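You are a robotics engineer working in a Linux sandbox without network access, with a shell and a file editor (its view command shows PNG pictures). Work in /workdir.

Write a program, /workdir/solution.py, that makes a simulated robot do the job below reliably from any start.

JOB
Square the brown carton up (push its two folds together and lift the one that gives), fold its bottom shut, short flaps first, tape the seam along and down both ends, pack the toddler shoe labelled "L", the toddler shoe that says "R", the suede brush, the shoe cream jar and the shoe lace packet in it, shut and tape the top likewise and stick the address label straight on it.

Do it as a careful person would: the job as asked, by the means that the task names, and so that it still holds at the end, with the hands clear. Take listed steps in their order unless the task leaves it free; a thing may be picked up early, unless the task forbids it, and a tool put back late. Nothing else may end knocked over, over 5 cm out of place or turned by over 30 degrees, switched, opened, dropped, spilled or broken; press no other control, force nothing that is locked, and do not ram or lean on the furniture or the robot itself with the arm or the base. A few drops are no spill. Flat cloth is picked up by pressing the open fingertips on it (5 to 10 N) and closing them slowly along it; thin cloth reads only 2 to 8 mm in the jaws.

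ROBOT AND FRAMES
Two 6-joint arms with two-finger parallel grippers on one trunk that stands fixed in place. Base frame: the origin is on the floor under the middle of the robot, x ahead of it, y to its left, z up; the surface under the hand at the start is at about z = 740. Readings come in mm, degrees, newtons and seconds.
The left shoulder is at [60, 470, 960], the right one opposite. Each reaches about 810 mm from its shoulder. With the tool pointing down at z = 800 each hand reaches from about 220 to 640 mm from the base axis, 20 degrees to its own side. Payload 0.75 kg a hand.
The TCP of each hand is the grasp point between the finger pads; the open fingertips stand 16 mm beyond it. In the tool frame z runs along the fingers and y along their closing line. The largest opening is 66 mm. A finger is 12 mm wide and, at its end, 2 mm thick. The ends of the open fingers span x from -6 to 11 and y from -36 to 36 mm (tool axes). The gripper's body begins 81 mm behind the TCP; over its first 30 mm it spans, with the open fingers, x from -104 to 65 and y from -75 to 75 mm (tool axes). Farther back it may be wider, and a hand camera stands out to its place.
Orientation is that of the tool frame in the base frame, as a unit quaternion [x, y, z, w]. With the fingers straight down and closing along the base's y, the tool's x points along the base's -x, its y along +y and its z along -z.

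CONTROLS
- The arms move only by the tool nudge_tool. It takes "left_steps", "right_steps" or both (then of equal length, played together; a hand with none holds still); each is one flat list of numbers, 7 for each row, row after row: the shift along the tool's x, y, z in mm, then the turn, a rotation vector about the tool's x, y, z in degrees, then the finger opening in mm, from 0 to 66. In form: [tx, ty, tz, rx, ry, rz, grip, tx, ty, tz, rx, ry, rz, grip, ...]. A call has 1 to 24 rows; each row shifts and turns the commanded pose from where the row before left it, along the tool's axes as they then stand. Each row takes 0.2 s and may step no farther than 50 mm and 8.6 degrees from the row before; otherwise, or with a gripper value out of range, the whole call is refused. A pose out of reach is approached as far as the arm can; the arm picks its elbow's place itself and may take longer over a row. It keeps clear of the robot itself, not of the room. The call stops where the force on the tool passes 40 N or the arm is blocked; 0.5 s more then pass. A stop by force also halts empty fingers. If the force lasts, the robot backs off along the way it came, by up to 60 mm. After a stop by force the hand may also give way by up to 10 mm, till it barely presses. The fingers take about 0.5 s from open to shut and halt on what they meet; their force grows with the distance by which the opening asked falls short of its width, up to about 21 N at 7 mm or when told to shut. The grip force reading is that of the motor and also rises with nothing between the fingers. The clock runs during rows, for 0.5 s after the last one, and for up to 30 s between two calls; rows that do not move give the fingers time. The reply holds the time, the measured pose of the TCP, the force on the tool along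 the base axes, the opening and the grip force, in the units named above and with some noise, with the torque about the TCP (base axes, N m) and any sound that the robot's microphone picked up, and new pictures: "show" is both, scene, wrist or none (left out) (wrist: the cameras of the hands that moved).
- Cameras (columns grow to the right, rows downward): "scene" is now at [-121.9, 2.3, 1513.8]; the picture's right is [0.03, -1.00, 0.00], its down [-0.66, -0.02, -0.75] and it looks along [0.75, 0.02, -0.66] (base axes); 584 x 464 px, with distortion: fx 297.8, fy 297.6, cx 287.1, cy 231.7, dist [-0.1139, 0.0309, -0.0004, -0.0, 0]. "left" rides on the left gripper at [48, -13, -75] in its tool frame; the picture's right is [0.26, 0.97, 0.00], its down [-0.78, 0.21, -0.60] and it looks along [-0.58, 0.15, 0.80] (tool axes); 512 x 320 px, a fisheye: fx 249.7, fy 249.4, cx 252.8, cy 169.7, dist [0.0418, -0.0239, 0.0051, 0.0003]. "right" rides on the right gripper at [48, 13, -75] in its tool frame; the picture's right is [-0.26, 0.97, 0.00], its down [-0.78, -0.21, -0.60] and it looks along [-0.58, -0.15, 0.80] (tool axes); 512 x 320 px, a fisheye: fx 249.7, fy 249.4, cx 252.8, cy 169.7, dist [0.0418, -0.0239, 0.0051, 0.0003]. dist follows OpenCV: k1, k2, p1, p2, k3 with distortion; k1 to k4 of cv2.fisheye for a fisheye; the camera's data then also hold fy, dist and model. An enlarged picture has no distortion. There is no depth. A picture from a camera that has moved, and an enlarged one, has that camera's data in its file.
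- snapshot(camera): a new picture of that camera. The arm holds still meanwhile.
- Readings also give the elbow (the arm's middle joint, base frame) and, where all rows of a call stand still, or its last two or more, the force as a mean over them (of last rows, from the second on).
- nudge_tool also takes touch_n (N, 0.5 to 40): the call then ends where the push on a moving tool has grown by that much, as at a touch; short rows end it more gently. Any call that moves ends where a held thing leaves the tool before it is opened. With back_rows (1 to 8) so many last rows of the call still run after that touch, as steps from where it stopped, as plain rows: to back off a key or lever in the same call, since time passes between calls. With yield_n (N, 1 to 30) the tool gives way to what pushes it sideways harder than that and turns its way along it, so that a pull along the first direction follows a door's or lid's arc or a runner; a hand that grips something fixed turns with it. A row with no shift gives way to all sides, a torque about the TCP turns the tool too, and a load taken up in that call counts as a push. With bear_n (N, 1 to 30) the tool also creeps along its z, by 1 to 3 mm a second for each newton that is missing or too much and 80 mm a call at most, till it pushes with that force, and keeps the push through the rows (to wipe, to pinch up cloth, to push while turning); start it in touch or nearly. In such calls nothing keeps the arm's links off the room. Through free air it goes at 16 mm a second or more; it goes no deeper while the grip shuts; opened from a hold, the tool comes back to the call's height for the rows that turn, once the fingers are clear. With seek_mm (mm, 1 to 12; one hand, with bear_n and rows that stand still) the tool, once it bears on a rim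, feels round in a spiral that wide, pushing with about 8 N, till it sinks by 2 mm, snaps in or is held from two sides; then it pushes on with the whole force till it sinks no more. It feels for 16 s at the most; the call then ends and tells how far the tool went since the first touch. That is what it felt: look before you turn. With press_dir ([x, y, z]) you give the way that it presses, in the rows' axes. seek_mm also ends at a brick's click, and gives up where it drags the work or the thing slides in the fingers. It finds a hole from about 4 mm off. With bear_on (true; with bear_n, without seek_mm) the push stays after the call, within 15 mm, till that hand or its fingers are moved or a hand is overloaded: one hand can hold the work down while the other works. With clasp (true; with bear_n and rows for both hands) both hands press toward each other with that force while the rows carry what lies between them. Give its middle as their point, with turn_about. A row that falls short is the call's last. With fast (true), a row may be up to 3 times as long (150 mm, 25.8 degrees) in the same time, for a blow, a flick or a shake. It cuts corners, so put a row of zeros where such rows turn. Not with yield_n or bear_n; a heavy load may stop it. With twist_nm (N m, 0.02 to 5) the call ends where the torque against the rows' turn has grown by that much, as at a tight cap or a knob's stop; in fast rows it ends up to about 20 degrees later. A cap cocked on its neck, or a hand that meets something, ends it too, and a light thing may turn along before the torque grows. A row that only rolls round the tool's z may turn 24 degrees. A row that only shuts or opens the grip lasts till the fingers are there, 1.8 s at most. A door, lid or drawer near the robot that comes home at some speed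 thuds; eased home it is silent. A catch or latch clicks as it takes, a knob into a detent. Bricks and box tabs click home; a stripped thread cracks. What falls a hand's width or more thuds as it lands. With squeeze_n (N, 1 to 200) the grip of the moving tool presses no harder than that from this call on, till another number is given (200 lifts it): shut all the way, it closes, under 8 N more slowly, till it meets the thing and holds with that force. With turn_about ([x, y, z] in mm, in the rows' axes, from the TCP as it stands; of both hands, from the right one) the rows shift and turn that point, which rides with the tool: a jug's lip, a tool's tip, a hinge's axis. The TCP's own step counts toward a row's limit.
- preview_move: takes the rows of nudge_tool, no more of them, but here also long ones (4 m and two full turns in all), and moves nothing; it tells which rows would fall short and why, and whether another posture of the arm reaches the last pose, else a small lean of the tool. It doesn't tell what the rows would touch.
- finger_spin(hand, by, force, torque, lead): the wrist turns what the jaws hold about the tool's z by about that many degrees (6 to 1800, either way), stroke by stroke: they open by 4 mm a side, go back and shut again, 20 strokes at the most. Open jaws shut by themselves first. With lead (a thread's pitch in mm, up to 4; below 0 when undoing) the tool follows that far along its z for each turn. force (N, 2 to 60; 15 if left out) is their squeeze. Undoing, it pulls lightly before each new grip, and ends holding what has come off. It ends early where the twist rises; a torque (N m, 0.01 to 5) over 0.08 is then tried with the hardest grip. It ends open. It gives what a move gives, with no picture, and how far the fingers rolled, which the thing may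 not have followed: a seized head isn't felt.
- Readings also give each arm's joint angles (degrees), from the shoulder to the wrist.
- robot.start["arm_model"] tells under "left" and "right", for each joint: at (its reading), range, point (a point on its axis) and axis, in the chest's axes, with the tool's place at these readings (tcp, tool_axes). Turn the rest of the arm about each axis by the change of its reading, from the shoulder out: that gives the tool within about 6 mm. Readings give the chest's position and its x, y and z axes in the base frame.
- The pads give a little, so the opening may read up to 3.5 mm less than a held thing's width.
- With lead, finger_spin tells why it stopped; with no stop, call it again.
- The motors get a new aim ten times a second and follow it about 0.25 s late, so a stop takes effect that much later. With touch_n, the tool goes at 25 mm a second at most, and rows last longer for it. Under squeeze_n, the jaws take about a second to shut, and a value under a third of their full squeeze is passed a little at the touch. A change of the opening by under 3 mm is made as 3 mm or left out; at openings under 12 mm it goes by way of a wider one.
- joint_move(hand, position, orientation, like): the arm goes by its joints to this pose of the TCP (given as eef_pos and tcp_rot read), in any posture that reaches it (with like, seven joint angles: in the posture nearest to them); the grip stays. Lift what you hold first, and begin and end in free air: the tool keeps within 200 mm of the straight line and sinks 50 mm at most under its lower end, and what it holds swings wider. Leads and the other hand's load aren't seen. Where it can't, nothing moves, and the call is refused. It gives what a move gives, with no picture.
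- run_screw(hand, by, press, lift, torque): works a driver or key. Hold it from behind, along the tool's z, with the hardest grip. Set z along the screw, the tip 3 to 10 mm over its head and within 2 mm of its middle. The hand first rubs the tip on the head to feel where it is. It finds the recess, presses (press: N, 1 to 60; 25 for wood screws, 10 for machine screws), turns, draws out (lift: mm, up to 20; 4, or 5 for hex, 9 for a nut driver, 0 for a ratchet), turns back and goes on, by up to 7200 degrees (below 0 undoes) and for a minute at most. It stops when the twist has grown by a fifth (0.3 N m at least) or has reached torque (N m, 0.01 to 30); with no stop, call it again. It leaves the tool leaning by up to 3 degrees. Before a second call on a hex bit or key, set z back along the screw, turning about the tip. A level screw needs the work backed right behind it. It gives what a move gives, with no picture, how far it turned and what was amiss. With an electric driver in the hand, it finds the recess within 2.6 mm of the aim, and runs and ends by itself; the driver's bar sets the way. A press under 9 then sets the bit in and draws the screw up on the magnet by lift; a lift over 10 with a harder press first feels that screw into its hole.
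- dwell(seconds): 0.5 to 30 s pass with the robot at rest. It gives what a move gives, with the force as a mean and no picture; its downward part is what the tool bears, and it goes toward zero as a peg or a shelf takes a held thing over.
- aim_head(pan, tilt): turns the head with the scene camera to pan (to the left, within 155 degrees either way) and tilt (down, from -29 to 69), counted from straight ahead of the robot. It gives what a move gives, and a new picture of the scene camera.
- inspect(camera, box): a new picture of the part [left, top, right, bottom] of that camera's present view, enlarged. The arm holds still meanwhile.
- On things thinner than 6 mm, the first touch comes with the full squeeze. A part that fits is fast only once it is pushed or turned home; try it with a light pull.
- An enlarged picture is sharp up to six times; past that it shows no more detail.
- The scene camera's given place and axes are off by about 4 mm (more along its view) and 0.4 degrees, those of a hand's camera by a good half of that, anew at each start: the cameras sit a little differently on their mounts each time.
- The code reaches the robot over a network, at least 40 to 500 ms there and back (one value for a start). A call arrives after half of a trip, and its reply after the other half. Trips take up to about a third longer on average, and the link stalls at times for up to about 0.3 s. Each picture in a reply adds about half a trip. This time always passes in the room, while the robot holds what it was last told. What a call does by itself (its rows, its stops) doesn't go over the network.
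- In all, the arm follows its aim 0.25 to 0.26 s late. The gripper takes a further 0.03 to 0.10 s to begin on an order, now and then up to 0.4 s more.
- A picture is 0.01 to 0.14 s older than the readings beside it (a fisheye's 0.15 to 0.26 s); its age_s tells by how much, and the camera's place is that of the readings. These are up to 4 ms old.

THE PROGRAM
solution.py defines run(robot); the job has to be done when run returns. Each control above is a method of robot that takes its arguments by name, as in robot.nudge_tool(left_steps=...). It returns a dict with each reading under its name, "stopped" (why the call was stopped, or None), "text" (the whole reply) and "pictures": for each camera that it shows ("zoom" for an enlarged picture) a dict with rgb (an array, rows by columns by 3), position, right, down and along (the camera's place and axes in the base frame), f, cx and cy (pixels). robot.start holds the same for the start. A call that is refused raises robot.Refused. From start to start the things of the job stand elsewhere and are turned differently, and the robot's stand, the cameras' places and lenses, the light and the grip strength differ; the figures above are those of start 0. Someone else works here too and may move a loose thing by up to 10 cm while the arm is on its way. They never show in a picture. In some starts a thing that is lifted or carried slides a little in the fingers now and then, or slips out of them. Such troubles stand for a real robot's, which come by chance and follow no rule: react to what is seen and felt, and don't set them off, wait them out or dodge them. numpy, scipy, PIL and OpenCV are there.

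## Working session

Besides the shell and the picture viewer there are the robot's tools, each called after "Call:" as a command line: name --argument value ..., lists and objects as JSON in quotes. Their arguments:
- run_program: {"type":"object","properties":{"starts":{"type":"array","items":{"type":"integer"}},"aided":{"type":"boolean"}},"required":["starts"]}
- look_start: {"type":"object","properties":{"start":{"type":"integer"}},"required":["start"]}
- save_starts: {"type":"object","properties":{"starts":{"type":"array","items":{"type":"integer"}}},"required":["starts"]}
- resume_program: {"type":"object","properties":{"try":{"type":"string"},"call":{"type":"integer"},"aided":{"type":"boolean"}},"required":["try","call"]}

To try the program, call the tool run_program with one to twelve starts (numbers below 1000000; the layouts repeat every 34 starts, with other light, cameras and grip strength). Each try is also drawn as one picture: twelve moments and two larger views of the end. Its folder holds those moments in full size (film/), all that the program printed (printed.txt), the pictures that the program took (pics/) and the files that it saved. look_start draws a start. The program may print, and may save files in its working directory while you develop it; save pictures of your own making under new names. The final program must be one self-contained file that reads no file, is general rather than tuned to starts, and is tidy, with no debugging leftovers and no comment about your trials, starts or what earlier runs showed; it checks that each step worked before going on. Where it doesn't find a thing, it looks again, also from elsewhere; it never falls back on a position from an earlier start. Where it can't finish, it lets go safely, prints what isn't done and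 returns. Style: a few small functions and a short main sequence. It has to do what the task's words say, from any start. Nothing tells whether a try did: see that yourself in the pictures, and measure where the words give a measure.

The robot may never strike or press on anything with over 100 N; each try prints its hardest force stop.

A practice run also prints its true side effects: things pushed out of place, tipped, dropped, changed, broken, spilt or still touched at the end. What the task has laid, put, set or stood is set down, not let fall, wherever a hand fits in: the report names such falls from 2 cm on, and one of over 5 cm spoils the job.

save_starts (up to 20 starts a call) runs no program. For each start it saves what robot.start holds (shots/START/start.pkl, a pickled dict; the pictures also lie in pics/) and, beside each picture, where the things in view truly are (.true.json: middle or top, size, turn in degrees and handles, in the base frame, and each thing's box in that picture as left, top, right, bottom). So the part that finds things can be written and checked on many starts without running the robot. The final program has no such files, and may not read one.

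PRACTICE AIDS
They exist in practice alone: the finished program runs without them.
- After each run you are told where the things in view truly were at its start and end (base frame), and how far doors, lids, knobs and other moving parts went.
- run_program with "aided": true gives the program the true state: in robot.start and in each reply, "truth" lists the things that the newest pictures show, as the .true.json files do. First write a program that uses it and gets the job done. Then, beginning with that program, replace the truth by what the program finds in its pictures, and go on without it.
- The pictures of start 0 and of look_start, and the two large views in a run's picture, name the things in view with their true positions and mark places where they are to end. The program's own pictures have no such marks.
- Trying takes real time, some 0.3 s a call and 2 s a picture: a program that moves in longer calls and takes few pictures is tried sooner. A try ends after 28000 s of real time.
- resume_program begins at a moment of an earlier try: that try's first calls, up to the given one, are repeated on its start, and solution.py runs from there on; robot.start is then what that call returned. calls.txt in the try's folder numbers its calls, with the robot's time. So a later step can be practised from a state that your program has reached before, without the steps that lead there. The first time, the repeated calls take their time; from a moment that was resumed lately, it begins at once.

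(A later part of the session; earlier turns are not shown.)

```bash
cd /workdir; cat src/f_carton.py src/f_track.py src/g_fold.py
```

```text
# ---------------------------------------------------------------- the carton

LYING = move_by(z=88.5) @ turn(LEFT, -90)
ON_FLAPS, UPRIGHT, LID = 137, 52, 54
FAR, NEAR = 270, 90


def hinge(wall, angle):
    """The frame of an upper flap, x out of its outer face and z along it; a wall is named by the way it faces."""
    return turn(UP, wall) @ pose((120, 0, 47) if wall % 180 else (85, 0, 50.5)) @ turn(LEFT, -angle)


def on_flap(wall, angle, up, along=0, off=5):
    return at(hinge(wall, angle), (off, along, up))


def panels(frame, upper, lower, shear=0):
    """Each wall with its two flaps, as boxes; the frame is the carton's middle, with x across the seam and y along it."""
    parts = []
    for wall, high, low in zip((0, 90, 180, 270), upper, lower):
        out, half, length = (120, 85, 82.5) if wall % 180 else (85, 120, 86.4)
        pivot = move_by(y=120 * sin(wall))
        side = frame @ (pivot @ turn(UP, shear) @ inv(pivot) if wall % 180 else move_by(y=85 * sin(shear) * cos(wall)))
        parts.append(box(side @ turn(UP, wall), (out, -half - 2, -50.5), (out + 3.5, half + 2, 50.5)))
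        for flap in (hinge(wall, high), turn(UP, wall) @ turn(AHEAD, 180) @ turn(UP, -wall) @ hinge(wall, low)):
            parts.append(box(side @ flap, (0, 2.8 - half, 0), (3.5, half - 2.8, length)))
    return parts


def corners(boxes, step=999):
    return np.vstack([at(frame, shell(-half, half, step)) for frame, half in boxes])


def flaps(right=0, near=0, left=0, far=0):
    return vec(left, near, right, far)


SHUT, LOOSE = flaps(90, 90, 90, 90), flaps(47, 85, 47, 85)


def cardness(view):
    return cv2.GaussianBlur(view.colour((18, 52), 0.18, 0.1, 0.2), (0, 0), 0.8)


def covered(eye, points, boxes, beyond=-5):
    """Which of the points, carried that far along their rays, lie behind one of the boxes."""
    frames, halves = map(np.array, zip(*boxes))
    start = ((eye - frames[:, None, :3, 3]) @ frames[:, :3, :3])
    far = np.linalg.norm(points - eye, axis=1)
    ray = ((points - eye) / far[:, None]) @ frames[:, :3, :3] + 1e-9
    ends = np.sort([(s * (halves[:, None] - 0.3) - start) / ray for s in (1, -1)], axis=0)
    return ((ends[0].max(2) < ends[1].min(2)) & (ends[0].max(2) < far + beyond)).any(0)


def free_edges(view, boxes, depth):
    """The points in sight on the panels' outlines that have nothing within depth behind them, those beside them, and their panels."""
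    outlines = [silhouette(view, corners([part]), 10) for part in boxes]
    on, out, along = (np.vstack(part) for part in zip(*((on, *outer) for on, outer in outlines)))
    owner, eye = np.repeat(range(len(boxes)), [len(on) for on, _ in outlines]), view.pose[:3, 3]
    across = np.cross(along - on, on - eye)
    across *= np.sign((across * (out - on)).sum(1, keepdims=True)) / np.linalg.norm(across, axis=1, keepdims=True)
    free = ~covered(eye, on, boxes) & ~covered(eye, on + 4 * across, boxes, depth) & np.isfinite(view.sample(view.hidden * 1.0, view.project(on)))
    return on[free], (out[free], along[free]), owner[free]


class Carton:
    """Where the squared carton is on the table, which way up, and how its walls and flaps stand."""

    def __init__(self, place, attitude, upper, lower):
        self.place, self.attitude, self.upper, self.lower = place, attitude, upper, lower
        self.shear, self.bend = -1.0, np.zeros(4)

    @property
    def frame(self):
        return self.place @ self.attitude

    def boxes(self, z=np.zeros(8)):
        frame = self.place @ move_by(*z[:2] * 20) @ turn(UP, z[2] * 8) @ self.attitude
        return panels(frame, self.upper + self.bend + 3 * z[4:], self.lower, self.shear + 3 * z[3])

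    def match(self, view, image, reach, depth):
        """Moves it so that its free edges lie on those of the image, and gives the share of them that do."""
        boxes = self.boxes()
        on, outer, owner = free_edges(view, boxes, depth)
        own = np.einsum('nij,nj->ni', np.array([inv(frame) for frame, _ in boxes])[owner], np.c_[on, np.ones(len(on))])
        edges = find_edges(view, image, on, outer, reach, 0.1, either=depth < 99)
        residual = lambda z: misfit(view, np.einsum('nij,nj->ni', np.array([f for f, _ in self.boxes(z)])[owner, :3], own), edges)
        scale = view.f[0] / gap(view.pose, self.frame)
        z = improve(residual, np.zeros(8), scale * reach / 1.5, rounds=2)
        share = (np.abs(residual(z)) < 2.5 * scale).sum() / max(len(on), 40)
        self.place = self.place @ move_by(*z[:2] * 20) @ turn(UP, z[2] * 8)
        self.shear, self.bend = self.shear + 3 * z[3], self.bend + 3 * z[4:]
        return share

    def find(self, view, reach):
        """Fits it to the view, within reach of where it was, and notes how well its edges agree: 1 at best."""
        brown, self.bend = cardness(view), np.zeros(4)
        light = np.log(cv2.GaussianBlur(view.rgb[..., 0] + np.float32(25), (0, 0), 1)) + brown / 2
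        x, y = self.place[:2, 3]
        shape = [at(inv(self.place), corners([part])) for part in self.boxes()]
        turns = yaw_of(self.place) + np.arange(-reach // 12, reach // 12 + 1) * 3
        self.place = likely_places(view, brown, shape, (x - reach, x + reach, y - reach, y + reach), turns, 5)[0][1]
        for reach in (16, 12, 8):
            self.match(view, brown, reach, 999)
        inner = [self.match(view, light, reach, 12) for reach in (8, 5, 3, 2)][-1]
        self.agreement = (inner + Carton.match(copy(self), view, brown, 4, 999)) / 2
        return self


# ---------------------------------------------------------------- keeping track of what is where

WANTED = {'left': ('shoe', 'other shoe', 'brush', 'packet', 'jar'), 'right': ('gun', 'label')}
AREAS = {'left': (250, 850, 0, 650), 'right': (280, 720, -650, -80)}
LOOKOUTS = (470, 470), (560, 250), (680, 420), (340, 300), (620, 100)
SURE = {'shoe': 0.25, 'brush': 0.38, 'packet': 0.25, 'jar': 0.3, 'gun': 0.13, 'label': 0.35}


def kind_of(name):
    return name.split()[-1]


def note(rig, name, place=None):
    """Keeps where a thing lies; without a place, forgets it."""
    rig.places.pop(name, None), rig.blocks.pop(name, None)
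    if place is not None:
        rig.places[name] = place
        rig.blocks[name] = (gun_boxes(raised(place, GUN_HIGH)) if name == 'gun' else
                            [box(place, (-57, -52, 0), (90, 52, 78))] if name == 'label' else [thing_box(kind_of(name), place)])


def sightings(rig, view, kind, window):
    """The poses of things of that kind on the table; what is in the carton or drawn on the leaflet does not count."""
    view.hide(corners(rig.carton.boxes()))
    view.hide(at(rig.leaflet, shell((10, -205, 10), (60, 205, 290), 999)))
    return [place for sure, place in find(view, kind, window) if sure > SURE[kind]]


def take_stock(rig, view, names, window):
    """Notes each thing seen under the name of the nearest one known."""
    for kind in dict.fromkeys(map(kind_of, names)):
        free = [name for name in names if kind_of(name) == kind]
        for place in sightings(rig, view, kind, window)[:len(free)]:
            name = min(free, key=lambda name: gap(rig.places[name], place) if name in rig.places else 40)
            free.remove(name)
            note(rig, name, place)


def viewpoint(side, target, far):
    """A pose with room to spare from which the hand's camera sees the target."""
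    views = (looking(side, target, far, 0, el, roll) for el in (70, 55, 40) for roll in (140, 90, 0))
    return max(views, key=lambda t: min(room(side, [t]), 12))


def look_round(rig, hand):
    """Looks for the things on that side with the scene camera, and for those still missing with the hand's camera."""
    side, window = SIDE[hand], AREAS[hand]
    names = [name for name in WANTED[hand] if name not in rig.packed]
    missing = lambda: [name for name in names if name not in rig.places]
    take_stock(rig, rig.zoom(vec(np.mean(window[:2]), np.mean(window[2:]), TABLE + 30), 300), names, window)
    for x, y in LOOKOUTS:
        if missing():
            with suppress(Trouble):
                rig.go(hand, [viewpoint(side, vec(x, y * side, TABLE), 340)])
                take_stock(rig, rig.snap(hand), names, window)
    expect(not missing(), f'not to be found: {", ".join(missing())}')


def look_closely(rig, hand, name):
    """The pose of a thing as the hand's camera sees it, which has to be about where it was."""
    was = rig.places[name]
    x, y = was[:2, 3]
    place = min(sightings(rig, rig.snap(hand), kind_of(name), (x - 120, x + 120, y - 120, y + 120)), key=lambda t: gap(t, was), default=None)
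    note(rig, name, place)
    expect(place is not None and gap(place, was) < 35, f'the {name} is not where it was')
    return place


def look_at(rig, hand, name):
    """Takes the hand's camera to a thing, after looking round for it if need be, and gives its pose."""
    if name not in rig.places:
        look_round(rig, hand)
    middle = at(rig.places[name], np.vstack(SHAPES[kind_of(name)]).mean(0))
    rig.go(hand, [viewpoint(SIDE[hand], middle, 250 if name == 'gun' else 200)], grip=66)
    return look_closely(rig, hand, name)


def note_carton(rig, carton):
    rig.carton, rig.blocks['carton'] = carton, carton.boxes()
    return carton


def look_at_carton(rig, reach=120):
    carton = copy(rig.carton).find(rig.zoom(rig.carton.frame[:3, 3], 270), reach)
    expect(carton.agreement > 0.4, 'the carton is not to be seen as it should be')
    return note_carton(rig, carton)


def unmoved(rig):
    """Checks, with the hands on their way, that the carton has stayed where it was."""
    now = copy(rig.carton).find(rig.zoom(rig.carton.frame[:3, 3], 270), 120)
    if now.agreement > 0.5 and gap(now.frame, rig.carton.frame) > 15:
        note_carton(rig, now)
        raise Trouble('the carton has been moved')


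def confirm(rig, expected, otherwise):
    """Checks that the carton has gone from its last state to the expected one."""
    view = rig.zoom(expected.frame[:3, 3], 250)
    before = copy(rig.carton).find(view, 60)
    done = expected.find(view, 60).agreement > max(before.agreement - 0.04, 0.4)
    if done or before.agreement > 0.4:
        note_carton(rig, expected if done else before)
    expect(done, otherwise)


def confirm_flaps(rig, upper, otherwise):
    expected = copy(rig.carton)
    expected.upper = upper
    confirm(rig, expected, otherwise)


# ---------------------------------------------------------------- squaring the carton and standing it up

def both(poses):
    return {hand: poses(side) for hand, side in SIDE.items()}


def on_flat(flat, side, h):
    tip = at(flat, (0, 180 * side - 85, 11 + h))
    return point(tip, bearing(tip - shoulder(side)), 80)


def slide_flat(rig, flat, goal):
    """Draws the flat carton over the table under two fingertips."""
    way = densely([flat, goal], 2 + int(gap(flat, goal) / 30))
    for hand, side in SIDE.items():
        rig.go(hand, [on_flat(flat, side, 70)] + [on_flat(f, side, 0) for f in way], grip=0)
    unmoved(rig)
    rig.move(**both(lambda s: on_flat(flat, s, 15)))
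    rig.settle(*SIDE)
    rig.move(speed=45, rest=1, **{hand: [arm.pushing(on_flat(f, arm.side, 0), -5 * UP) for f in way] for hand, arm in rig.arms.items()})
    rig.move(**both(lambda s: on_flat(goal, s, 90)))


def at_left_fold(flat, a, out=0):
    """The left fingertips against the fold, and then up the wall and leaning back as it is raised by a."""
    share = np.interp(a, (44, 84), (0, 1))
    return flat @ point((-10, 121 + out - 30 * share * cos(a) + 2 * share, 30 * share), -90, 66 - 18 * share, -90)


def at_right_fold(flat, a, out=0):
    """The open right hand with its lower fingertip on the fold, the wall raised by a."""
    tip = (-10, -118 - 170 * cos(a) - 5.5 * sin(a) - out, max(168 * sin(a) - 4, 9.5))
    return flat @ point(tip, 90 - 40 * sin(a), 74 - 19 * sin(a), 90 - 40 * sin(a)) @ move_by(y=30)


def on_tube(flat, h=0):
    return flat @ point((0, 20, 177 + h), -60, 64)


def lift_fold(rig, flat, force):
    """Pushes the two folds together and lifts the right one; the right hand ends astride the corner, pressing the tube down.

    The left fingertips stand on the table, for the carton only gives if they meet its lower layer."""
    left, right, inward, flat = rig.left, rig.right, flat[:3, 1], flat @ move_by(y=4)
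    angles = [0, 0, 4, 8, 12, 16] + list(range(24, 89, 8)) + [90]
    rig.go('left', [raised(at_left_fold(flat, 0), 80)] + [at_left_fold(flat, a) for a in angles], grip=0)
    rig.go('right', [raised(at_right_fold(flat, 0, 13), 80)] + [at_right_fold(flat, a) for a in angles], grip=60)
    unmoved(rig)
    rig.move(left=raised(at_left_fold(flat, 0), 15), right=raised(at_right_fold(flat, 0, 13), 15))
    rig.settle(*SIDE)
    rig.move(left=raised(at_left_fold(flat, 0), -3), right=at_right_fold(flat, 0, 13), speed=35, rest=1)
    table = left.tcp[2, 3] - left.aim[2, 3] - 3.5
    rig.settle('right')
    squeeze = inward * np.interp(angles, (10, 24, 48), (force, 7, 1.5))[:, None] * (np.arange(len(angles)) > 0)[:, None]
    stop = [left.pushing(raised(at_left_fold(flat, a), table), -f) for a, f in zip(angles, squeeze)]
    arc = [right.pushing(at_right_fold(flat, a), f) for a, f in zip(angles, squeeze)]
    apart = lambda: size(at(left.tcp, (0, 0, 16)) - at(right.tcp, (0, -30, 16)))
    rig.move(left=stop[:2], right=arc[:2], speed=25)
    flat_span = apart()
    rig.move(left=stop[2:8], right=arc[2:8], speed=35)
    if apart() > flat_span - 4.5:
        rig.move(left=stop[7::-1], right=arc[7::-1] + [at_right_fold(flat, 0, 13)], speed=50)
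        raise Trouble('the folds do not give')
    rig.move(left=stop[8:], right=arc[8:], speed=70)
    astride = raised(at_right_fold(flat, 90), -8)
    rig.move(right=[astride, right.pushing(astride, -12 * UP, (0, 30, 16))], speed=30, rest=1)
    rig.move(left=[at_left_fold(flat, 90, 20), raised(at_left_fold(flat, 90, 70), 120)])


def take_over(rig, flat):
    """The left hand presses the tube down and frees the right one."""
    rig.go('left', [on_tube(flat, 70), on_tube(flat)], grip=0)
    rig.move(left=on_tube(flat, 14))
    rig.settle('left')
    rig.move(left=rig.left.pushing(on_tube(flat), -16 * UP), speed=30, rest=1)
    rig.move(right=[raised(at_right_fold(flat, 90, 12), 10), raised(at_right_fold(flat, 90, 110), 40)], speed=80)


def lying_short(flat, side):
    """The way of a fingertip that folds a short bottom flap of the lying tube."""
    def finger(a):
        tip = on_flap(90 * side, a, np.interp(a, (30, 105), (66, 60)), side * np.interp(a, (15, 85), (-10, 25)), 6)
        return flat @ point(at(LYING, tip), -side * np.interp(a, (0, 105), (80, 56)), np.interp(a, (15, 85), (28, 17)), -30 * side)
    return [shifted(finger(-15), flat[:3, 1] * 40 * side + UP * 50)] + [finger(a) for a in range(-15, 106, 10)]


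def fold_lying(rig, flat, hand):
    way = lying_short(flat, SIDE[hand])
    rig.go(hand, way, grip=0)
    rig.move(**{hand: way[1]})
    rig.settle(hand)
    rig.move(speed=55, rest=8, **{hand: way[2:]})
    rig.move(**{hand: [way[8], way[4], way[2], shifted(way[2], flat[:3, 1] * 60 * SIDE[hand] + UP * 140)]})


PINCH = point((86.75, -20, 95), -90, 65)


def raising(flat, goal):
    """The carton's poses from lying to standing on its top flaps, a little over the goal."""
    way = []
    for s in np.linspace(0, 1, 13):
        tipped = blend(flat, goal, s ** 1.5) @ turn(LEFT, -90 * max(0, 1 - 1.2 * s))
        lowest = at(tipped, shell((-88.5, -123, -ON_FLAPS), (88.5, 123, 0), 999))[:, 2].min()
        way.append(raised(tipped, TABLE + min(200 * s, 20) - lowest))
    return way


def before_flap(flat):
    pinch = flat @ LYING @ PINCH
    return [raised(back(pinch, 72), 70), raised(back(pinch, 72), 5), raised(back(pinch, 58), 5)]


def stand_up(rig, flat, goal):
    """Pinches the upper long flap and stands the tube on its top flaps, bottom up."""
    way = [t @ PINCH for t in raising(flat, goal)]
    rig.park('right')
    rig.go('left', before_flap(flat) + way, grip=40)
    unmoved(rig)
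    rig.move(left=before_flap(flat))
    rig.settle('left')
    rig.move(left=way[0])
    rig.settle('left')
    expect(1 < rig.jaws('left', 0) < 8, 'the long flap is not in the fingers')
    rig.move(left=way[1:], speed=100)
    rig.settle('left')
    rig.move(left=raised(goal, -4) @ PINCH, speed=40, rest=2)
    rig.jaws('left', 30)
    rig.move(left=[back(rig.left.aim, 80), shifted(back(rig.left.aim, 80), vec(0, 150, 30))])


# ---------------------------------------------------------------- shutting the flaps that point up

def on_short(work, side, a):
    """The right fingertip on the far short flap, the left one on the near flap."""
    tip = on_flap(NEAR if side > 0 else FAR, a, np.interp(a, (60, 120), (66, 58)), -40 * side)
    lean = (-60, np.interp(a, (35, 110), (45, 58)), -90) if side > 0 else (-10, np.interp(a, (35, 110), (56, 68)))
    return work @ point(tip, *lean)


def sink_shorts(rig, work, start):
    """Folds both short flaps at once, so that the carton stays put, and well past level, so that they spring back less."""
    angles = np.linspace(start - 18, 124, 14)
    for hand, side in SIDE.items():
        rig.go(hand, [raised(back(on_short(work, side, angles[0]), 30), 20)] + [on_short(work, side, a) for a in angles], grip=0)
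    unmoved(rig)
    rig.move(**both(lambda s: on_short(work, s, angles[0])))
    rig.settle(*SIDE)
    rig.move(speed=50, rest=15, **both(lambda s: [on_short(work, s, a) for a in angles]))
    rig.move(speed=90, **both(lambda s: [back(on_short(work, s, 100), 25), back(on_short(work, s, 60), 60)]))
    rig.move(**both(lambda s: shifted(rig.arms['left' if s > 0 else 'right'].aim, 110 * s * work[:3, 0] + 20 * UP)))


def wedge(work, s, h, lean=0):
    return work @ move_by(-15, s, 47 + h) @ turn(AHEAD, -lean) @ point((0, 0, 0), 180, 75)


def on_long_edge(work, side, a, press=14):
    """A finger's flank on the edge of a long flap."""
    tip = on_flap(90 - 90 * side, a, 86.4, 82 if side < 0 else 45, 2) + UP * (8 - press)
    lean = (25, np.interp(a, (15, 55, 95), (10, 24, 40))) if side < 0 else (190, np.interp(a, (15, 90), (10, 22)), 180)
    return back(work @ point(tip, *lean), -20)


def fold_right_long(rig, work):
    """The left hand's open fingers hold both short flaps down till the right long flap is over them."""
    edge = lambda a, press=14: on_long_edge(work, -1, a, press)
    way = [wedge(work, 90, 150, 30), wedge(work, 10, 60, 14), wedge(work, 0, 15)]
    rig.go('right', [raised(back(edge(0), 90), 50), edge(0, -15)] + [edge(a) for a in range(0, 96, 10)], grip=0)
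    rig.go('left', way + [wedge(work, 0, -35)], grip=66)
    unmoved(rig)
    rig.move(left=way)
    rig.settle('left')
    rig.move(left=wedge(work, 0, -34), speed=35)
    rig.move(right=edge(0, -15))
    rig.settle('right')
    rig.move(right=[edge(a) for a in (0, 5, 10, 15, 22, 30, 38, 45)], speed=35)
    rig.jaws('left', 20)
    rig.move(left=way[::-1] + [shifted(way[0], work[:3, 0] * 200)])
    rig.move(right=[edge(a) for a in range(55, 96, 10)], speed=45, rest=5)
    rig.move(right=[edge(70, -10), edge(50, -30), edge(50, -55)])


def fold_left_long(rig, work):
    """Folds the left long flap down beside the right one; the left hand stays on both."""
    hold = lambda a, h=0: work @ point(on_flap(180, a, 58, 45) + UP * h, 25, 45)
    edge = lambda a, press=14: on_long_edge(work, 1, a, press)
    rig.go('left', [raised(back(edge(0), 90), 50), edge(0, -15)] + [edge(a) for a in range(0, 91, 10)], grip=0)
    rig.go('right', [hold(40, 45), hold(90, -10)], grip=0)
    unmoved(rig)
    rig.move(left=edge(0, -15), right=hold(40, 15))
    rig.settle(*SIDE)
    rig.move(right=[hold(a) for a in range(40, 91, 10)] + [hold(90, -10)], speed=45)
    rig.move(left=[edge(a) for a in (0, 5, 10, 15, 22, 30, 38, 45, 60, 75, 90)], speed=35, rest=1)
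    away = back(raised(rig.right.aim, 40), 60)
    rig.move(right=[away, shifted(away, vec(-20, -120, 20))])


def turned(work, goal, a):
    """The line between the two hands, on the way of turning the carton over."""
    middle = blend(work, pose((*goal[:2, 3], work[2, 3]), goal[:3, :3]), np.interp(a, (20, 140), (0, 1)))
    return raised(middle, np.interp(a, (0, 12, 40, 140, 168, 180), (0, 45, 72, 72, 30, -9)) - 28)


def clasp(line, side, a=0, out=0):
    """A hand against a long wall, the left one rolled by a."""
    if side < 0:
        return line @ point((-88.5 - out, 0, 12), 0, 28)
    return line @ turn(AHEAD, a) @ point((88.5 + out, 0, 0), 180, np.interp(a, (0, 90, 180), (17, 0, -13)), 180)


def carry(rig, way):
    """Clasps the carton between the open left hand and the right fingertips, and takes it along the way: (line, roll)."""
    hands = lambda n, out, h=0: both(lambda s: raised(clasp(way[n][0], s, way[n][1], out), h))
    for hand, side in SIDE.items():
        path = [hands(0, 50, 130)[hand], hands(0, 25)[hand]] + [clasp(line, side, a) for line, a in way]
        rig.go(hand, path, grip=66 * (side > 0))
    unmoved(rig)
    rig.move(**hands(0, 20))
    rig.settle(*SIDE)
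    rig.move(speed=25, rest=1, **hands(0, -12))
    rig.move(speed=70, spin=30, **both(lambda s: [clasp(line, s, a, -12) for line, a in way[1:-1]]))
    rig.move(speed=30, rest=1, **hands(-1, -12))
    rig.move(speed=40, **hands(-1, 25, 4))
    rig.move(**hands(-1, 60, 180))


def turning(work, goal):
    """The left hand rolls the carton over, against the right fingertips as a pivot."""
    way = [(turned(work, goal, a), a) for a in (0, 4, 8, 12, *range(20, 165, 10), 168, 174, 180)]
    return way + [(raised(way[-1][0], -20), 180)]


def moving(work, goal):
    way = [raised(t, 16) for t in densely([work, goal], 2 + int(gap(work, goal) / 25))]
    return [(raised(t, -5), 0) for t in [work] + way + [raised(goal, -6)]]
```

```bash
cd /workdir; cat src/h_tape.py src/i_pack.py
```

```text
# ---------------------------------------------------------------- the tape gun

GUN_HIGH, ROLLER, GUN_LEAN = 29, vec(142, -51.5, -1), 55
GUN_POINTS = np.vstack([prism(circle(36, 7.5, 55), -25, 25), prism(circle(*ROLLER[:2], 11), -28, 28), shell((-153, -25, -19), (-27, -5, 17))])
HANDLE = np.vstack([prism(oblong(129 - 2 * x, 19.5 - 2 * y, -88.5, -16.8), z - 17.5, 17.5 - z)
                    for x, y, z in ((0, 4, 4), (4, 0, 4), (4, 4, 0), (1.7, 1.7, 1.7))])
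OVER_FAR_END = (-146, 36, 0)
FAR_END = [(-146, -33, -8, 2), (-104, -21, -16, 5), (-76, 15, -24, 7)]
FAR_CORNER = [(-138, -3, -12), (-132, 24, 4)]
NEAR_CORNER = [(126, 4, 30, 2), (148, 8, 50)]
NEAR_END = [(145, -19, 76), (113, -19, 76, 7), (111, -24, 74, 7)]
CUT = [(140, -32, 62), (138, -34, 32), (168, -5, 25), (160, 70, 15), (60, 70, 10)]


def gun_boxes(gun):
    roll = [box(gun @ move_by(36, 7.5) @ turn(UP, a), (-52, -24, -29), (52, 24, 26)) for a in (0, 45, 90, 135)]
    return roll + [box(gun, (-153, -27, -29), (-20, -5, 18)), box(gun, (30, -63, -29), (153, -10, 29))]


def on_gun(lean=GUN_LEAN, roll=180):
    """The hand on the handle, in the gun's frame."""
    return point((-47 + 16 * cos(lean), -15, -1 - 16 * sin(lean)), 0, lean, roll)


def gun_at(work, s, h, tilt, t=0):
    """The gun with its roller s along the seam, h over it and t beside it, its nose tilted from straight down toward the far end."""
    return work @ move_by(t, s, LID + h) @ turn(AHEAD, -tilt) @ turn(UP, 180) @ turn(LEFT, 90) @ pose(-ROLLER)


def on_nose(gun, tip=0, yaw=0, pull=0):
    """The gun turned by yaw about its nose, drawn back by pull and tipped up on it."""
    nose = vec(148, -52, -GUN_HIGH)
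    return gun @ pose(nose) @ turn(UP, yaw) @ move_by(-pull) @ turn(LEFT, tip) @ pose(-nose)


def tipping(gun):
    return [on_nose(gun, a, 0, 230 * (1 - cos(a))) for a in range(0, 57, 4)]


def carrying(gun, work):
    start, end = tipping(gun)[-1], gun_at(work, *OVER_FAR_END)
    return [raised(start, 25), raised(blend(start, end, 0.5), 25), end]


def gun_round(gun, work):
    """All that the gun goes through, from the table to the near end of the seam."""
    keys = [FAR_END[0], (-105, -25, -22), (0, 0, 12), NEAR_END[1]]
    return tipping(gun) + densely(carrying(gun, work) + [gun_at(work, *key) for key in keys])


def shifting(gun, goal):
    """The hand's way as it draws the gun over the table on its nose."""
    way = [gun] + [on_nose(t, 3) for t in densely([gun, goal], 5)] + [goal]
    return [t @ on_gun(85, 0) for t in way]


def ready_place(rig, gun, work):
    """Where the gun had best lie to be picked up: where it is, unless the wrist cannot follow it from there."""
    def eases(place):
        yield room(-1, [t @ on_gun() for t in gun_round(place, work)]) + 4
        yield distance(at(place @ on_gun(), hand_points(50)), [STAND]) + 8
        yield 15 if place is gun else room(-1, shifting(gun, place)) + 4
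        way = densely([gun, place]) + tipping(place)[::2] + densely(carrying(place, work))
        yield clear_of_things(rig, np.vstack([at(t, GUN_POINTS) for t in way])) + 6
    others = [(7 + abs(yaw) / 8 + abs(pull) / 40, on_nose(gun, 0, yaw, pull)) for yaw, pull in product(range(-32, 17, 8), range(-40, 161, 40))]
    with rig.without('gun'):
        return best_place([(0, gun)] + others, eases)


def look_at_gun(rig):
    gun = raised(look_at(rig, 'right', 'gun'), GUN_HIGH)
    rig.gun_home = gun if rig.gun_home is None else rig.gun_home
    return gun


def grasp_gun(rig, way):
    """Takes the handle in a posture that suits the hand's whole way."""
    rig.go('right', [back(way[0], 90)] + way, grip=50)
    rig.move(right=back(way[0], 52))
    rig.settle('right')
    rig.move(right=way[0], speed=60)
    rig.settle('right')
    expect(17 < rig.jaws('right', 0) < 27, 'the handle of the tape gun is not in the fingers')


def let_gun_go(rig):
    rig.jaws('right', 45)
    rig.move(right=back(rig.right.aim, 100))


def shift_gun(rig, gun, goal):
    way = shifting(gun, goal)
    grasp_gun(rig, way)
    rig.move(right=way, speed=70, spin=20, rest=1)
    let_gun_go(rig)
    note(rig, 'gun', raised(goal, -GUN_HIGH))
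    return look_at_gun(rig)


def check_hold(rig):
    """Notes how the hand holds the gun, by the outlines of handle, hub and roll in its camera: the handle slides and pivots."""
    view, before = rig.snap('right'), rig.right.tcp @ inv(rig.hold)
    view.hidden[:] = 0
    r, g, b = cv2.split(cv2.GaussianBlur(view.rgb, (0, 0), 0.8) + np.float32(12))
    red, vivid = np.clip(3 * (r - g) / (r + g) - 0.4, 0, 1), np.clip(2.5 * (r - b) / (r + b) - 0.3, 0, 1)
    parts = (HANDLE, red), (prism(circle(36.5, 9, 38), 24), red), (prism(circle(36.5, 9, 55), -24, 24), vivid)
    placed = lambda z: before @ move_by(*z[:3] * (10, 2, 10) - (45, 15, 0)) @ turn(LEFT, 8 * z[3]) @ turn(UP, 5 * z[4]) @ move_by(45, 15)
    gun, fitting = fit_outlines(view, parts, placed, np.zeros(5), (14, 9, 5, 3, 2, 1.5), 3)
    expect(rig.right.width > 15 and fitting > 0.3, 'the tape gun is not in the fingers')
    rig.hold = inv(gun) @ rig.right.tcp
    return gun


def lift_gun(rig, gun, work):
    """Tips the gun up on its nose before lifting it, so that it does not pivot in the fingers."""
    rig.hold = on_gun()
    rig.move(right=[t @ rig.hold for t in tipping(gun)], speed=80, spin=25)
    rig.right.burden = vec(*at(inv(rig.hold), (25, 0, -4)), 4)
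    rig.move(right=[t @ rig.hold for t in carrying(gun, work)], speed=100, spin=30)
    check_hold(rig)


def put_gun(rig, gun, work):
    above, halfway, end = carrying(gun, work)
    rig.move(right=raised(rig.right.aim, max(0, 40 + LID + work[2, 3] - at(rig.right.aim @ inv(rig.hold), ROLLER)[2])))
    rig.move(right=[t @ rig.hold for t in (end, halfway, above)], speed=120, spin=35)
    check_hold(rig)
    rig.move(right=above @ rig.hold)
    rig.settle('right')
    rig.move(right=tipping(gun)[-1] @ rig.hold, speed=50)
    rig.right.burden = np.zeros(4)
    rig.move(right=[t @ rig.hold for t in tipping(gun)[::-1]], speed=80, spin=25, rest=1)
    let_gun_go(rig)


def take_gun(rig, work):
    """Picks the gun up, anew if it slides toward the fingertips, and gives the place that it came from."""
    for tries_left in (2, 1, 0):
        gun = look_at_gun(rig)
        ready = ready_place(rig, gun, work)
        if ready is not gun:
            gun = shift_gun(rig, gun, ready)
        grasp_gun(rig, [t @ on_gun() for t in gun_round(gun, work)])
        with or_else(lambda: put_gun(rig, gun, work)):
            lift_gun(rig, gun, work)
        if at(rig.hold, (0, 0, 16))[2] < -7 or not tries_left:
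            return gun
        put_gun(rig, gun, work)


def roll(rig, work, keys, speed=40, force=0):
    way = [rig.right.pushing(gun_at(work, *key) @ rig.hold, -force * UP, at(inv(rig.hold), ROLLER)) for key in keys]
    rig.move(right=way, speed=speed, spin=25, rest=1)


def roll_tape(rig, work):
    """Rolls the tape up the far end, along the seam and down the near end, and tears it off over the blade."""
    beside = lambda h: work @ point((55, -10, LID + h), 185, 30, 180)
    roll(rig, work, FAR_END[:1], 80)
    rig.settle('right')
    roll(rig, work, FAR_END[1:], 35)
    roll(rig, work, FAR_CORNER, 60)
    check_hold(rig)
    roll(rig, work, [(-106, 19, 11)], 60)
    roll(rig, work, [(s, 11, 12, 4) for s in (-105, -75, -45, -15)], force=13)
    rig.move(left=[raised(rig.left.aim, 35), beside(25)])
    rig.move(left=beside(-14), speed=40)
    roll(rig, work, [(s, 11, 12, 4) for s in (15, 45, 75, 110)], force=13)
    roll(rig, work, NEAR_CORNER, 60)
    check_hold(rig)
    roll(rig, work, NEAR_END[:1], 60)
    roll(rig, work, NEAR_END[1:], 35)
    roll(rig, work, CUT[:2], 50)
    roll(rig, work, CUT[2:], 90)
    rig.move(left=[beside(40), shifted(beside(120), 140 * work[:3, 0])])


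def tape_tints(view, face, stations):
    """How much more orange the middle of a face is than its sides, at these stations along it."""
    rgb = cv2.GaussianBlur(view.rgb, (0, 0), 0.8) + np.float32(10)
    tint = np.log(rgb[..., 0] ** 2 / (rgb[..., 1] * rgb[..., 2]))
    patch = lambda s, t: np.median(view.sample(tint, view.project(at(face, shell((t - 6, s - 3, 0), (t + 6, s + 3, 0), 3)))))
    return [min(patch(s, t) for t in (-9, 9)) - np.fmin(patch(s, -42), patch(s, 42)) for s in stations]


def tape_on(rig):
    """The tints of the tape down the near end, along the seam and down the far end."""
    lid = rig.carton.frame @ move_by(z=LID)
    near, far = (lid @ turn(UP, a) @ move_by(y=123.5) @ turn(AHEAD, -90) for a in (0, 180))
    view = rig.zoom(lid[:3, 3], 170)
    tints = tape_tints(view, near, (12, 30)) + tape_tints(view, lid, range(108, -109, -18))
    rig.go('right', [peering(-1, at(far, (0, 20, 0)), 160, lid @ point((0, 0, 0), 25, 50, -90))], grip=66)
    return np.array(tints + tape_tints(rig.snap('right'), far, (12, 30)))


# ---------------------------------------------------------------- packing

GOODS = {'shoe': (130, 56, 44), 'brush': (95, 34, 28), 'packet': (75, 40, 22), 'jar': (52, 52, 38)}


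def thing_box(kind, place):
    length, width, height = GOODS[kind]
    return box(place, (-length / 2, -width / 2, 0), (length / 2, width / 2, height))


def grasp(kind, lean=0):
    """The hand on a thing, leaning back along its length by that much more than it will in the carton."""
    tip, el = {'shoe': ((-22, 0, 16), 76), 'jar': ((0, 0, 7), 90)}.get(kind, ((14, 0, 7), 90))
    return point(tip, 0, el - lean)


def nearing(kind, place, lean):
    """The hand's way to a thing, from where its camera sees it well."""
    hand = place @ grasp(kind, lean)
    return [peering(1, raised(place, 20)[:3, 3], 165, hand), raised(hand, 45), hand]


def plan_grasp(rig, name):
    """The best way to take the thing: (merit, its pose as the hand takes it, lean)."""
    kind, place = kind_of(name), rig.places[name]
    merit = lambda way: min(ease(rig, 'left', nearing(kind, *way), 66, least=-6), 14) - abs(way[1]) * 0.4
    turns = range(0, 360, 20) if kind == 'jar' else (0, 180)
    with rig.without(name):
        way = max(((place @ turn(UP, a), lean) for a in turns for lean in range(-15, 16, 5)), key=merit)
        return merit(way), *way


def slot(kind, packed):
    """The shoes lie side by side at the far end; the small things fill the near end from its sides to its middle."""
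    if kind == 'shoe':
        return 36 - 72 * packed.count('shoe'), -46
    widths = [GOODS[k][1] for k in packed + [kind] if k != 'shoe']
    across = (widths[-1] / 2 - 72, 72 - widths[-1] / 2, (widths[0] - widths[min(1, len(widths) - 1)]) / 2)[len(widths) - 1]
    return across, 54 if kind == 'jar' else 67


def lowering(work, kind, t, s, lean):
    """The hand's way down into the carton; it is tilted so that its body stays in the middle of the opening."""
    tilt = -0.46 * t
    rim = GOODS[kind][1] / 2 * abs(sin(tilt)) + GOODS[kind][0] / 2.5 * abs(sin(lean))
    hand = lambda share, h, lean: work @ move_by(t * share, s * share, h) @ turn(LEFT, tilt * share) @ turn(UP, -90) @ grasp(kind, lean)
    return [hand(0.3, 165, 10), hand(1, 48 + rim, 0), hand(1, -27 + rim, 0), hand(1, -47 + rim, 0)]


def pick(rig, name, place, lean):
    """Takes the thing as it lies at a last close look, and gives the hand's pose there."""
    kind = kind_of(name)
    rig.go('left', densely(nearing(kind, place, lean)), grip=66)
    seen = look_closely(rig, 'left', name)
    turned_by = wrap(yaw_of(seen) - yaw_of(place), 180) * (kind != 'jar')
    expect(abs(turned_by) < 20, f'the {kind} has been turned')
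    hand = spot(*seen[:2, 3], yaw_of(place) + turned_by) @ grasp(kind, lean)
    rig.move(left=raised(hand, 55))
    rig.settle('left')
    rig.move(left=hand, speed=80)
    rig.settle('left')
    expect(holds(rig.jaws('left', 0), kind), f'the {kind} is not in the fingers')
    note(rig, name)
    rig.left.cargo = at(inv(grasp(kind, lean)), corners([thing_box(kind, pose())], 40))
    return hand


def holds(width, kind):
    return GOODS[kind][1] * 0.55 < width < GOODS[kind][1] + 6


def set_down(rig, kind, way):
    """Follows the way with a thing in the fingers, lets it go at the end and comes back."""
    rig.go('left', densely(way))
    for t in way[1:-1]:
        rig.move(left=t, speed=100)
        rig.settle('left')
    rig.move(left=way[-1], speed=40, rest=1)
    expect(holds(rig.left.width, kind), f'the {kind} has slipped out of the fingers')
    rig.jaws('left', min(rig.left.width + 12, 66))
    rig.left.cargo = np.zeros((0, 3))
    rig.move(left=way[-3::-1], speed=120)


def drawings(kind, place):
    """Ways to draw a thing toward the left shoulder, pinched at its near end or raked from behind: (cost, (pinch, hand, end))."""
    length, width, height = GOODS[kind]
    home = bearing(place[:3, 3] - shoulder(1))
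    along = home + wrap(yaw_of(place) - home, 180) * (kind != 'jar')
    for el, skew, pull in product(range(36, 66, 4), (-14, 0, 14), (60, 100)):
        cost, way = (100 - pull) / 14 + abs(skew) / 14, turn(UP, home + skew)[:3, 0] * -pull
        hand = spot(*place[:2, 3], along) @ point((37 - length / 2, 0, 8), skew, el)
        yield cost, (True, hand, shifted(hand, way))
        c, s = abs(cos(along - home - skew)), abs(sin(along - home - skew)) + 1e-9
        behind = min(length / 2 * c + width / 2 * s, (width / 2 + 28 * c) / s) + 9 + 13 * cos(el) / sin(el)
        tip = at(spot(*place[:2, 3], home + skew), (behind, 0, height - 13))
        yield cost + 1, (False, point(tip, home + skew, el), point(tip + way, home + skew, el + pull / 5))


def draw_in(rig, name):
    """Draws a thing that lies too far off to where the hand can take it from above."""
    kind, place = kind_of(name), look_at(rig, 'left', name)
    opening = lambda pinch: 66 if pinch else 44
    path = lambda hand, end: densely([raised(hand, 60), hand, end, raised(end, 60)], 2)

    def eases(way):
        pinch, hand, end = way
        yield ease(rig, 'left', path(hand, end), opening(pinch), least=-6)
        yield clear_of_things(rig, corners([thing_box(kind, shifted(place, (end - hand)[:3, 3] * (1, 1, 0)))], 20)) + 5

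    with rig.without(name):
        pinch, hand, end = way = best_place(list(drawings(kind, place)), eases)
        expect(min(eases(way)) > -3, f'the {kind} is out of reach')
    rig.go('left', path(hand, end), grip=opening(pinch))
    rig.move(left=raised(hand, 50), speed=60)
    rig.settle('left')
    rig.move(left=hand, speed=50)
    rig.settle('left')
    note(rig, name)
    expect(not pinch or holds(rig.jaws('left', 0), kind), f'the {kind} is not in the fingers')
    rig.move(left=end, speed=50, rest=1)
    rig.jaws('left', opening(pinch))
    rig.move(left=[shifted(end, (hand - end)[:3, 3] * 0.06 + 12 * UP), raised(end, 90)], speed=90)


# ---------------------------------------------------------------- the address label

LABEL_HIGH = 75


def on_label(az, h=0, dx=0, pitch=8):
    """The fingers on the corner of the label's near end, in the label's frame."""
    return move_by(dx - 37, -17, h) @ turn(LEFT, pitch) @ point((0, 0, 0), az, 0, 90)


def peeling(label, az):
    hand = label @ point((-37, -17, 0), az, 8, 90)
    pulled = lambda out, h: shifted(hand, h * UP - out * label[:3, 0])
    return [raised(back(hand, 60), 90), back(hand, 50), hand, pulled(25, 6), pulled(50, 60), pulled(0, 120)]


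def laying(goal, az):
    """The hand's way down to the lid, and out from under the label."""
    down = [goal @ on_label(az, *key) for key in ((62, 8, 10), (44, 8, 10), (25, 3, 12), (8, 0, 14))]
    return down + [goal @ move_by(4, -34) @ on_label(az, 13, 0, 14), goal @ move_by(4, -50) @ on_label(az, 100, 0, 14)]


def dab(goal, x, y=0, h=0):
    return point(at(goal, (x, y, h)), -88, 52)


def plan_label(rig, label, work):
    """Where the label goes, along the seam or else across it, and from which side it is pinched: (goal, azimuth)."""
    def eases(plan):
        goal, az = plan
        yield clear_of_things(rig, np.vstack([at(t, GRIPPER_POINTS) for t in laying(goal, az)])) + 3
        yield room(1, [dab(goal, 25, 0, 90), dab(goal, 48, -22), dab(goal, -48, -22)]) + 3
        yield room(-1, densely(peeling(label, az) + laying(goal, az), 2)) + 3
        with rig.without('label'):
            yield ease(rig, 'right', peeling(label, az), 26)
    goals = [(cost + abs(s) / 16, work @ move_by(t, s, LID) @ turn(UP, yaw))
             for cost, t, yaw in ((0, -42, -90), (7, -22, 0)) for s in range(-50, 26, 15)]
    return best_place([(cost + abs(az - 50) / 15, (goal, az)) for cost, goal in goals for az in range(10, 91, 10)], eases)


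def take_label(rig, label, goal, az):
    way = peeling(label, az) + laying(goal, az)[:1]
    rig.go('right', densely(way + laying(goal, az)[1:]), grip=26)
    rig.move(right=way[1])
    rig.settle('right')
    rig.move(right=way[2], speed=50)
    rig.settle('right')
    rig.jaws('right', 0)
    rig.move(right=way[3], speed=25)
    rig.move(right=way[4:], speed=90)
    peek(rig, 'right', 'label held')


def lay_label(rig, goal, az):
    """Lowers the label's drooping end on the lid, pins it, draws the fingers out from under the other end and smooths it down."""
    press = lambda *spots: [rig.left.pushing(dab(goal, *xy), -8 * UP) for xy in spots]
    way = laying(goal, az)
    rig.settle('right')
    rig.move(right=way[1:4], speed=30)
    rig.go('left', [dab(goal, 25, 0, 90), dab(goal, 25), dab(goal, 50, -20), dab(goal, -50)], grip=0)
    rig.move(left=dab(goal, 25, 0, 15))
    rig.settle('left')
    rig.move(left=press((25, 0)), speed=30, rest=1)
    rig.jaws('right', 14)
    rig.move(right=way[4], speed=30)
    rig.move(right=way[5])
    rig.park('right')
    rig.move(left=press((48, 0), (0, 0), (-48, 0), (-48, 22), (48, 22), (48, -22), (-48, -22)), speed=60)
    rig.move(left=dab(goal, -48, 0, 120))
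```

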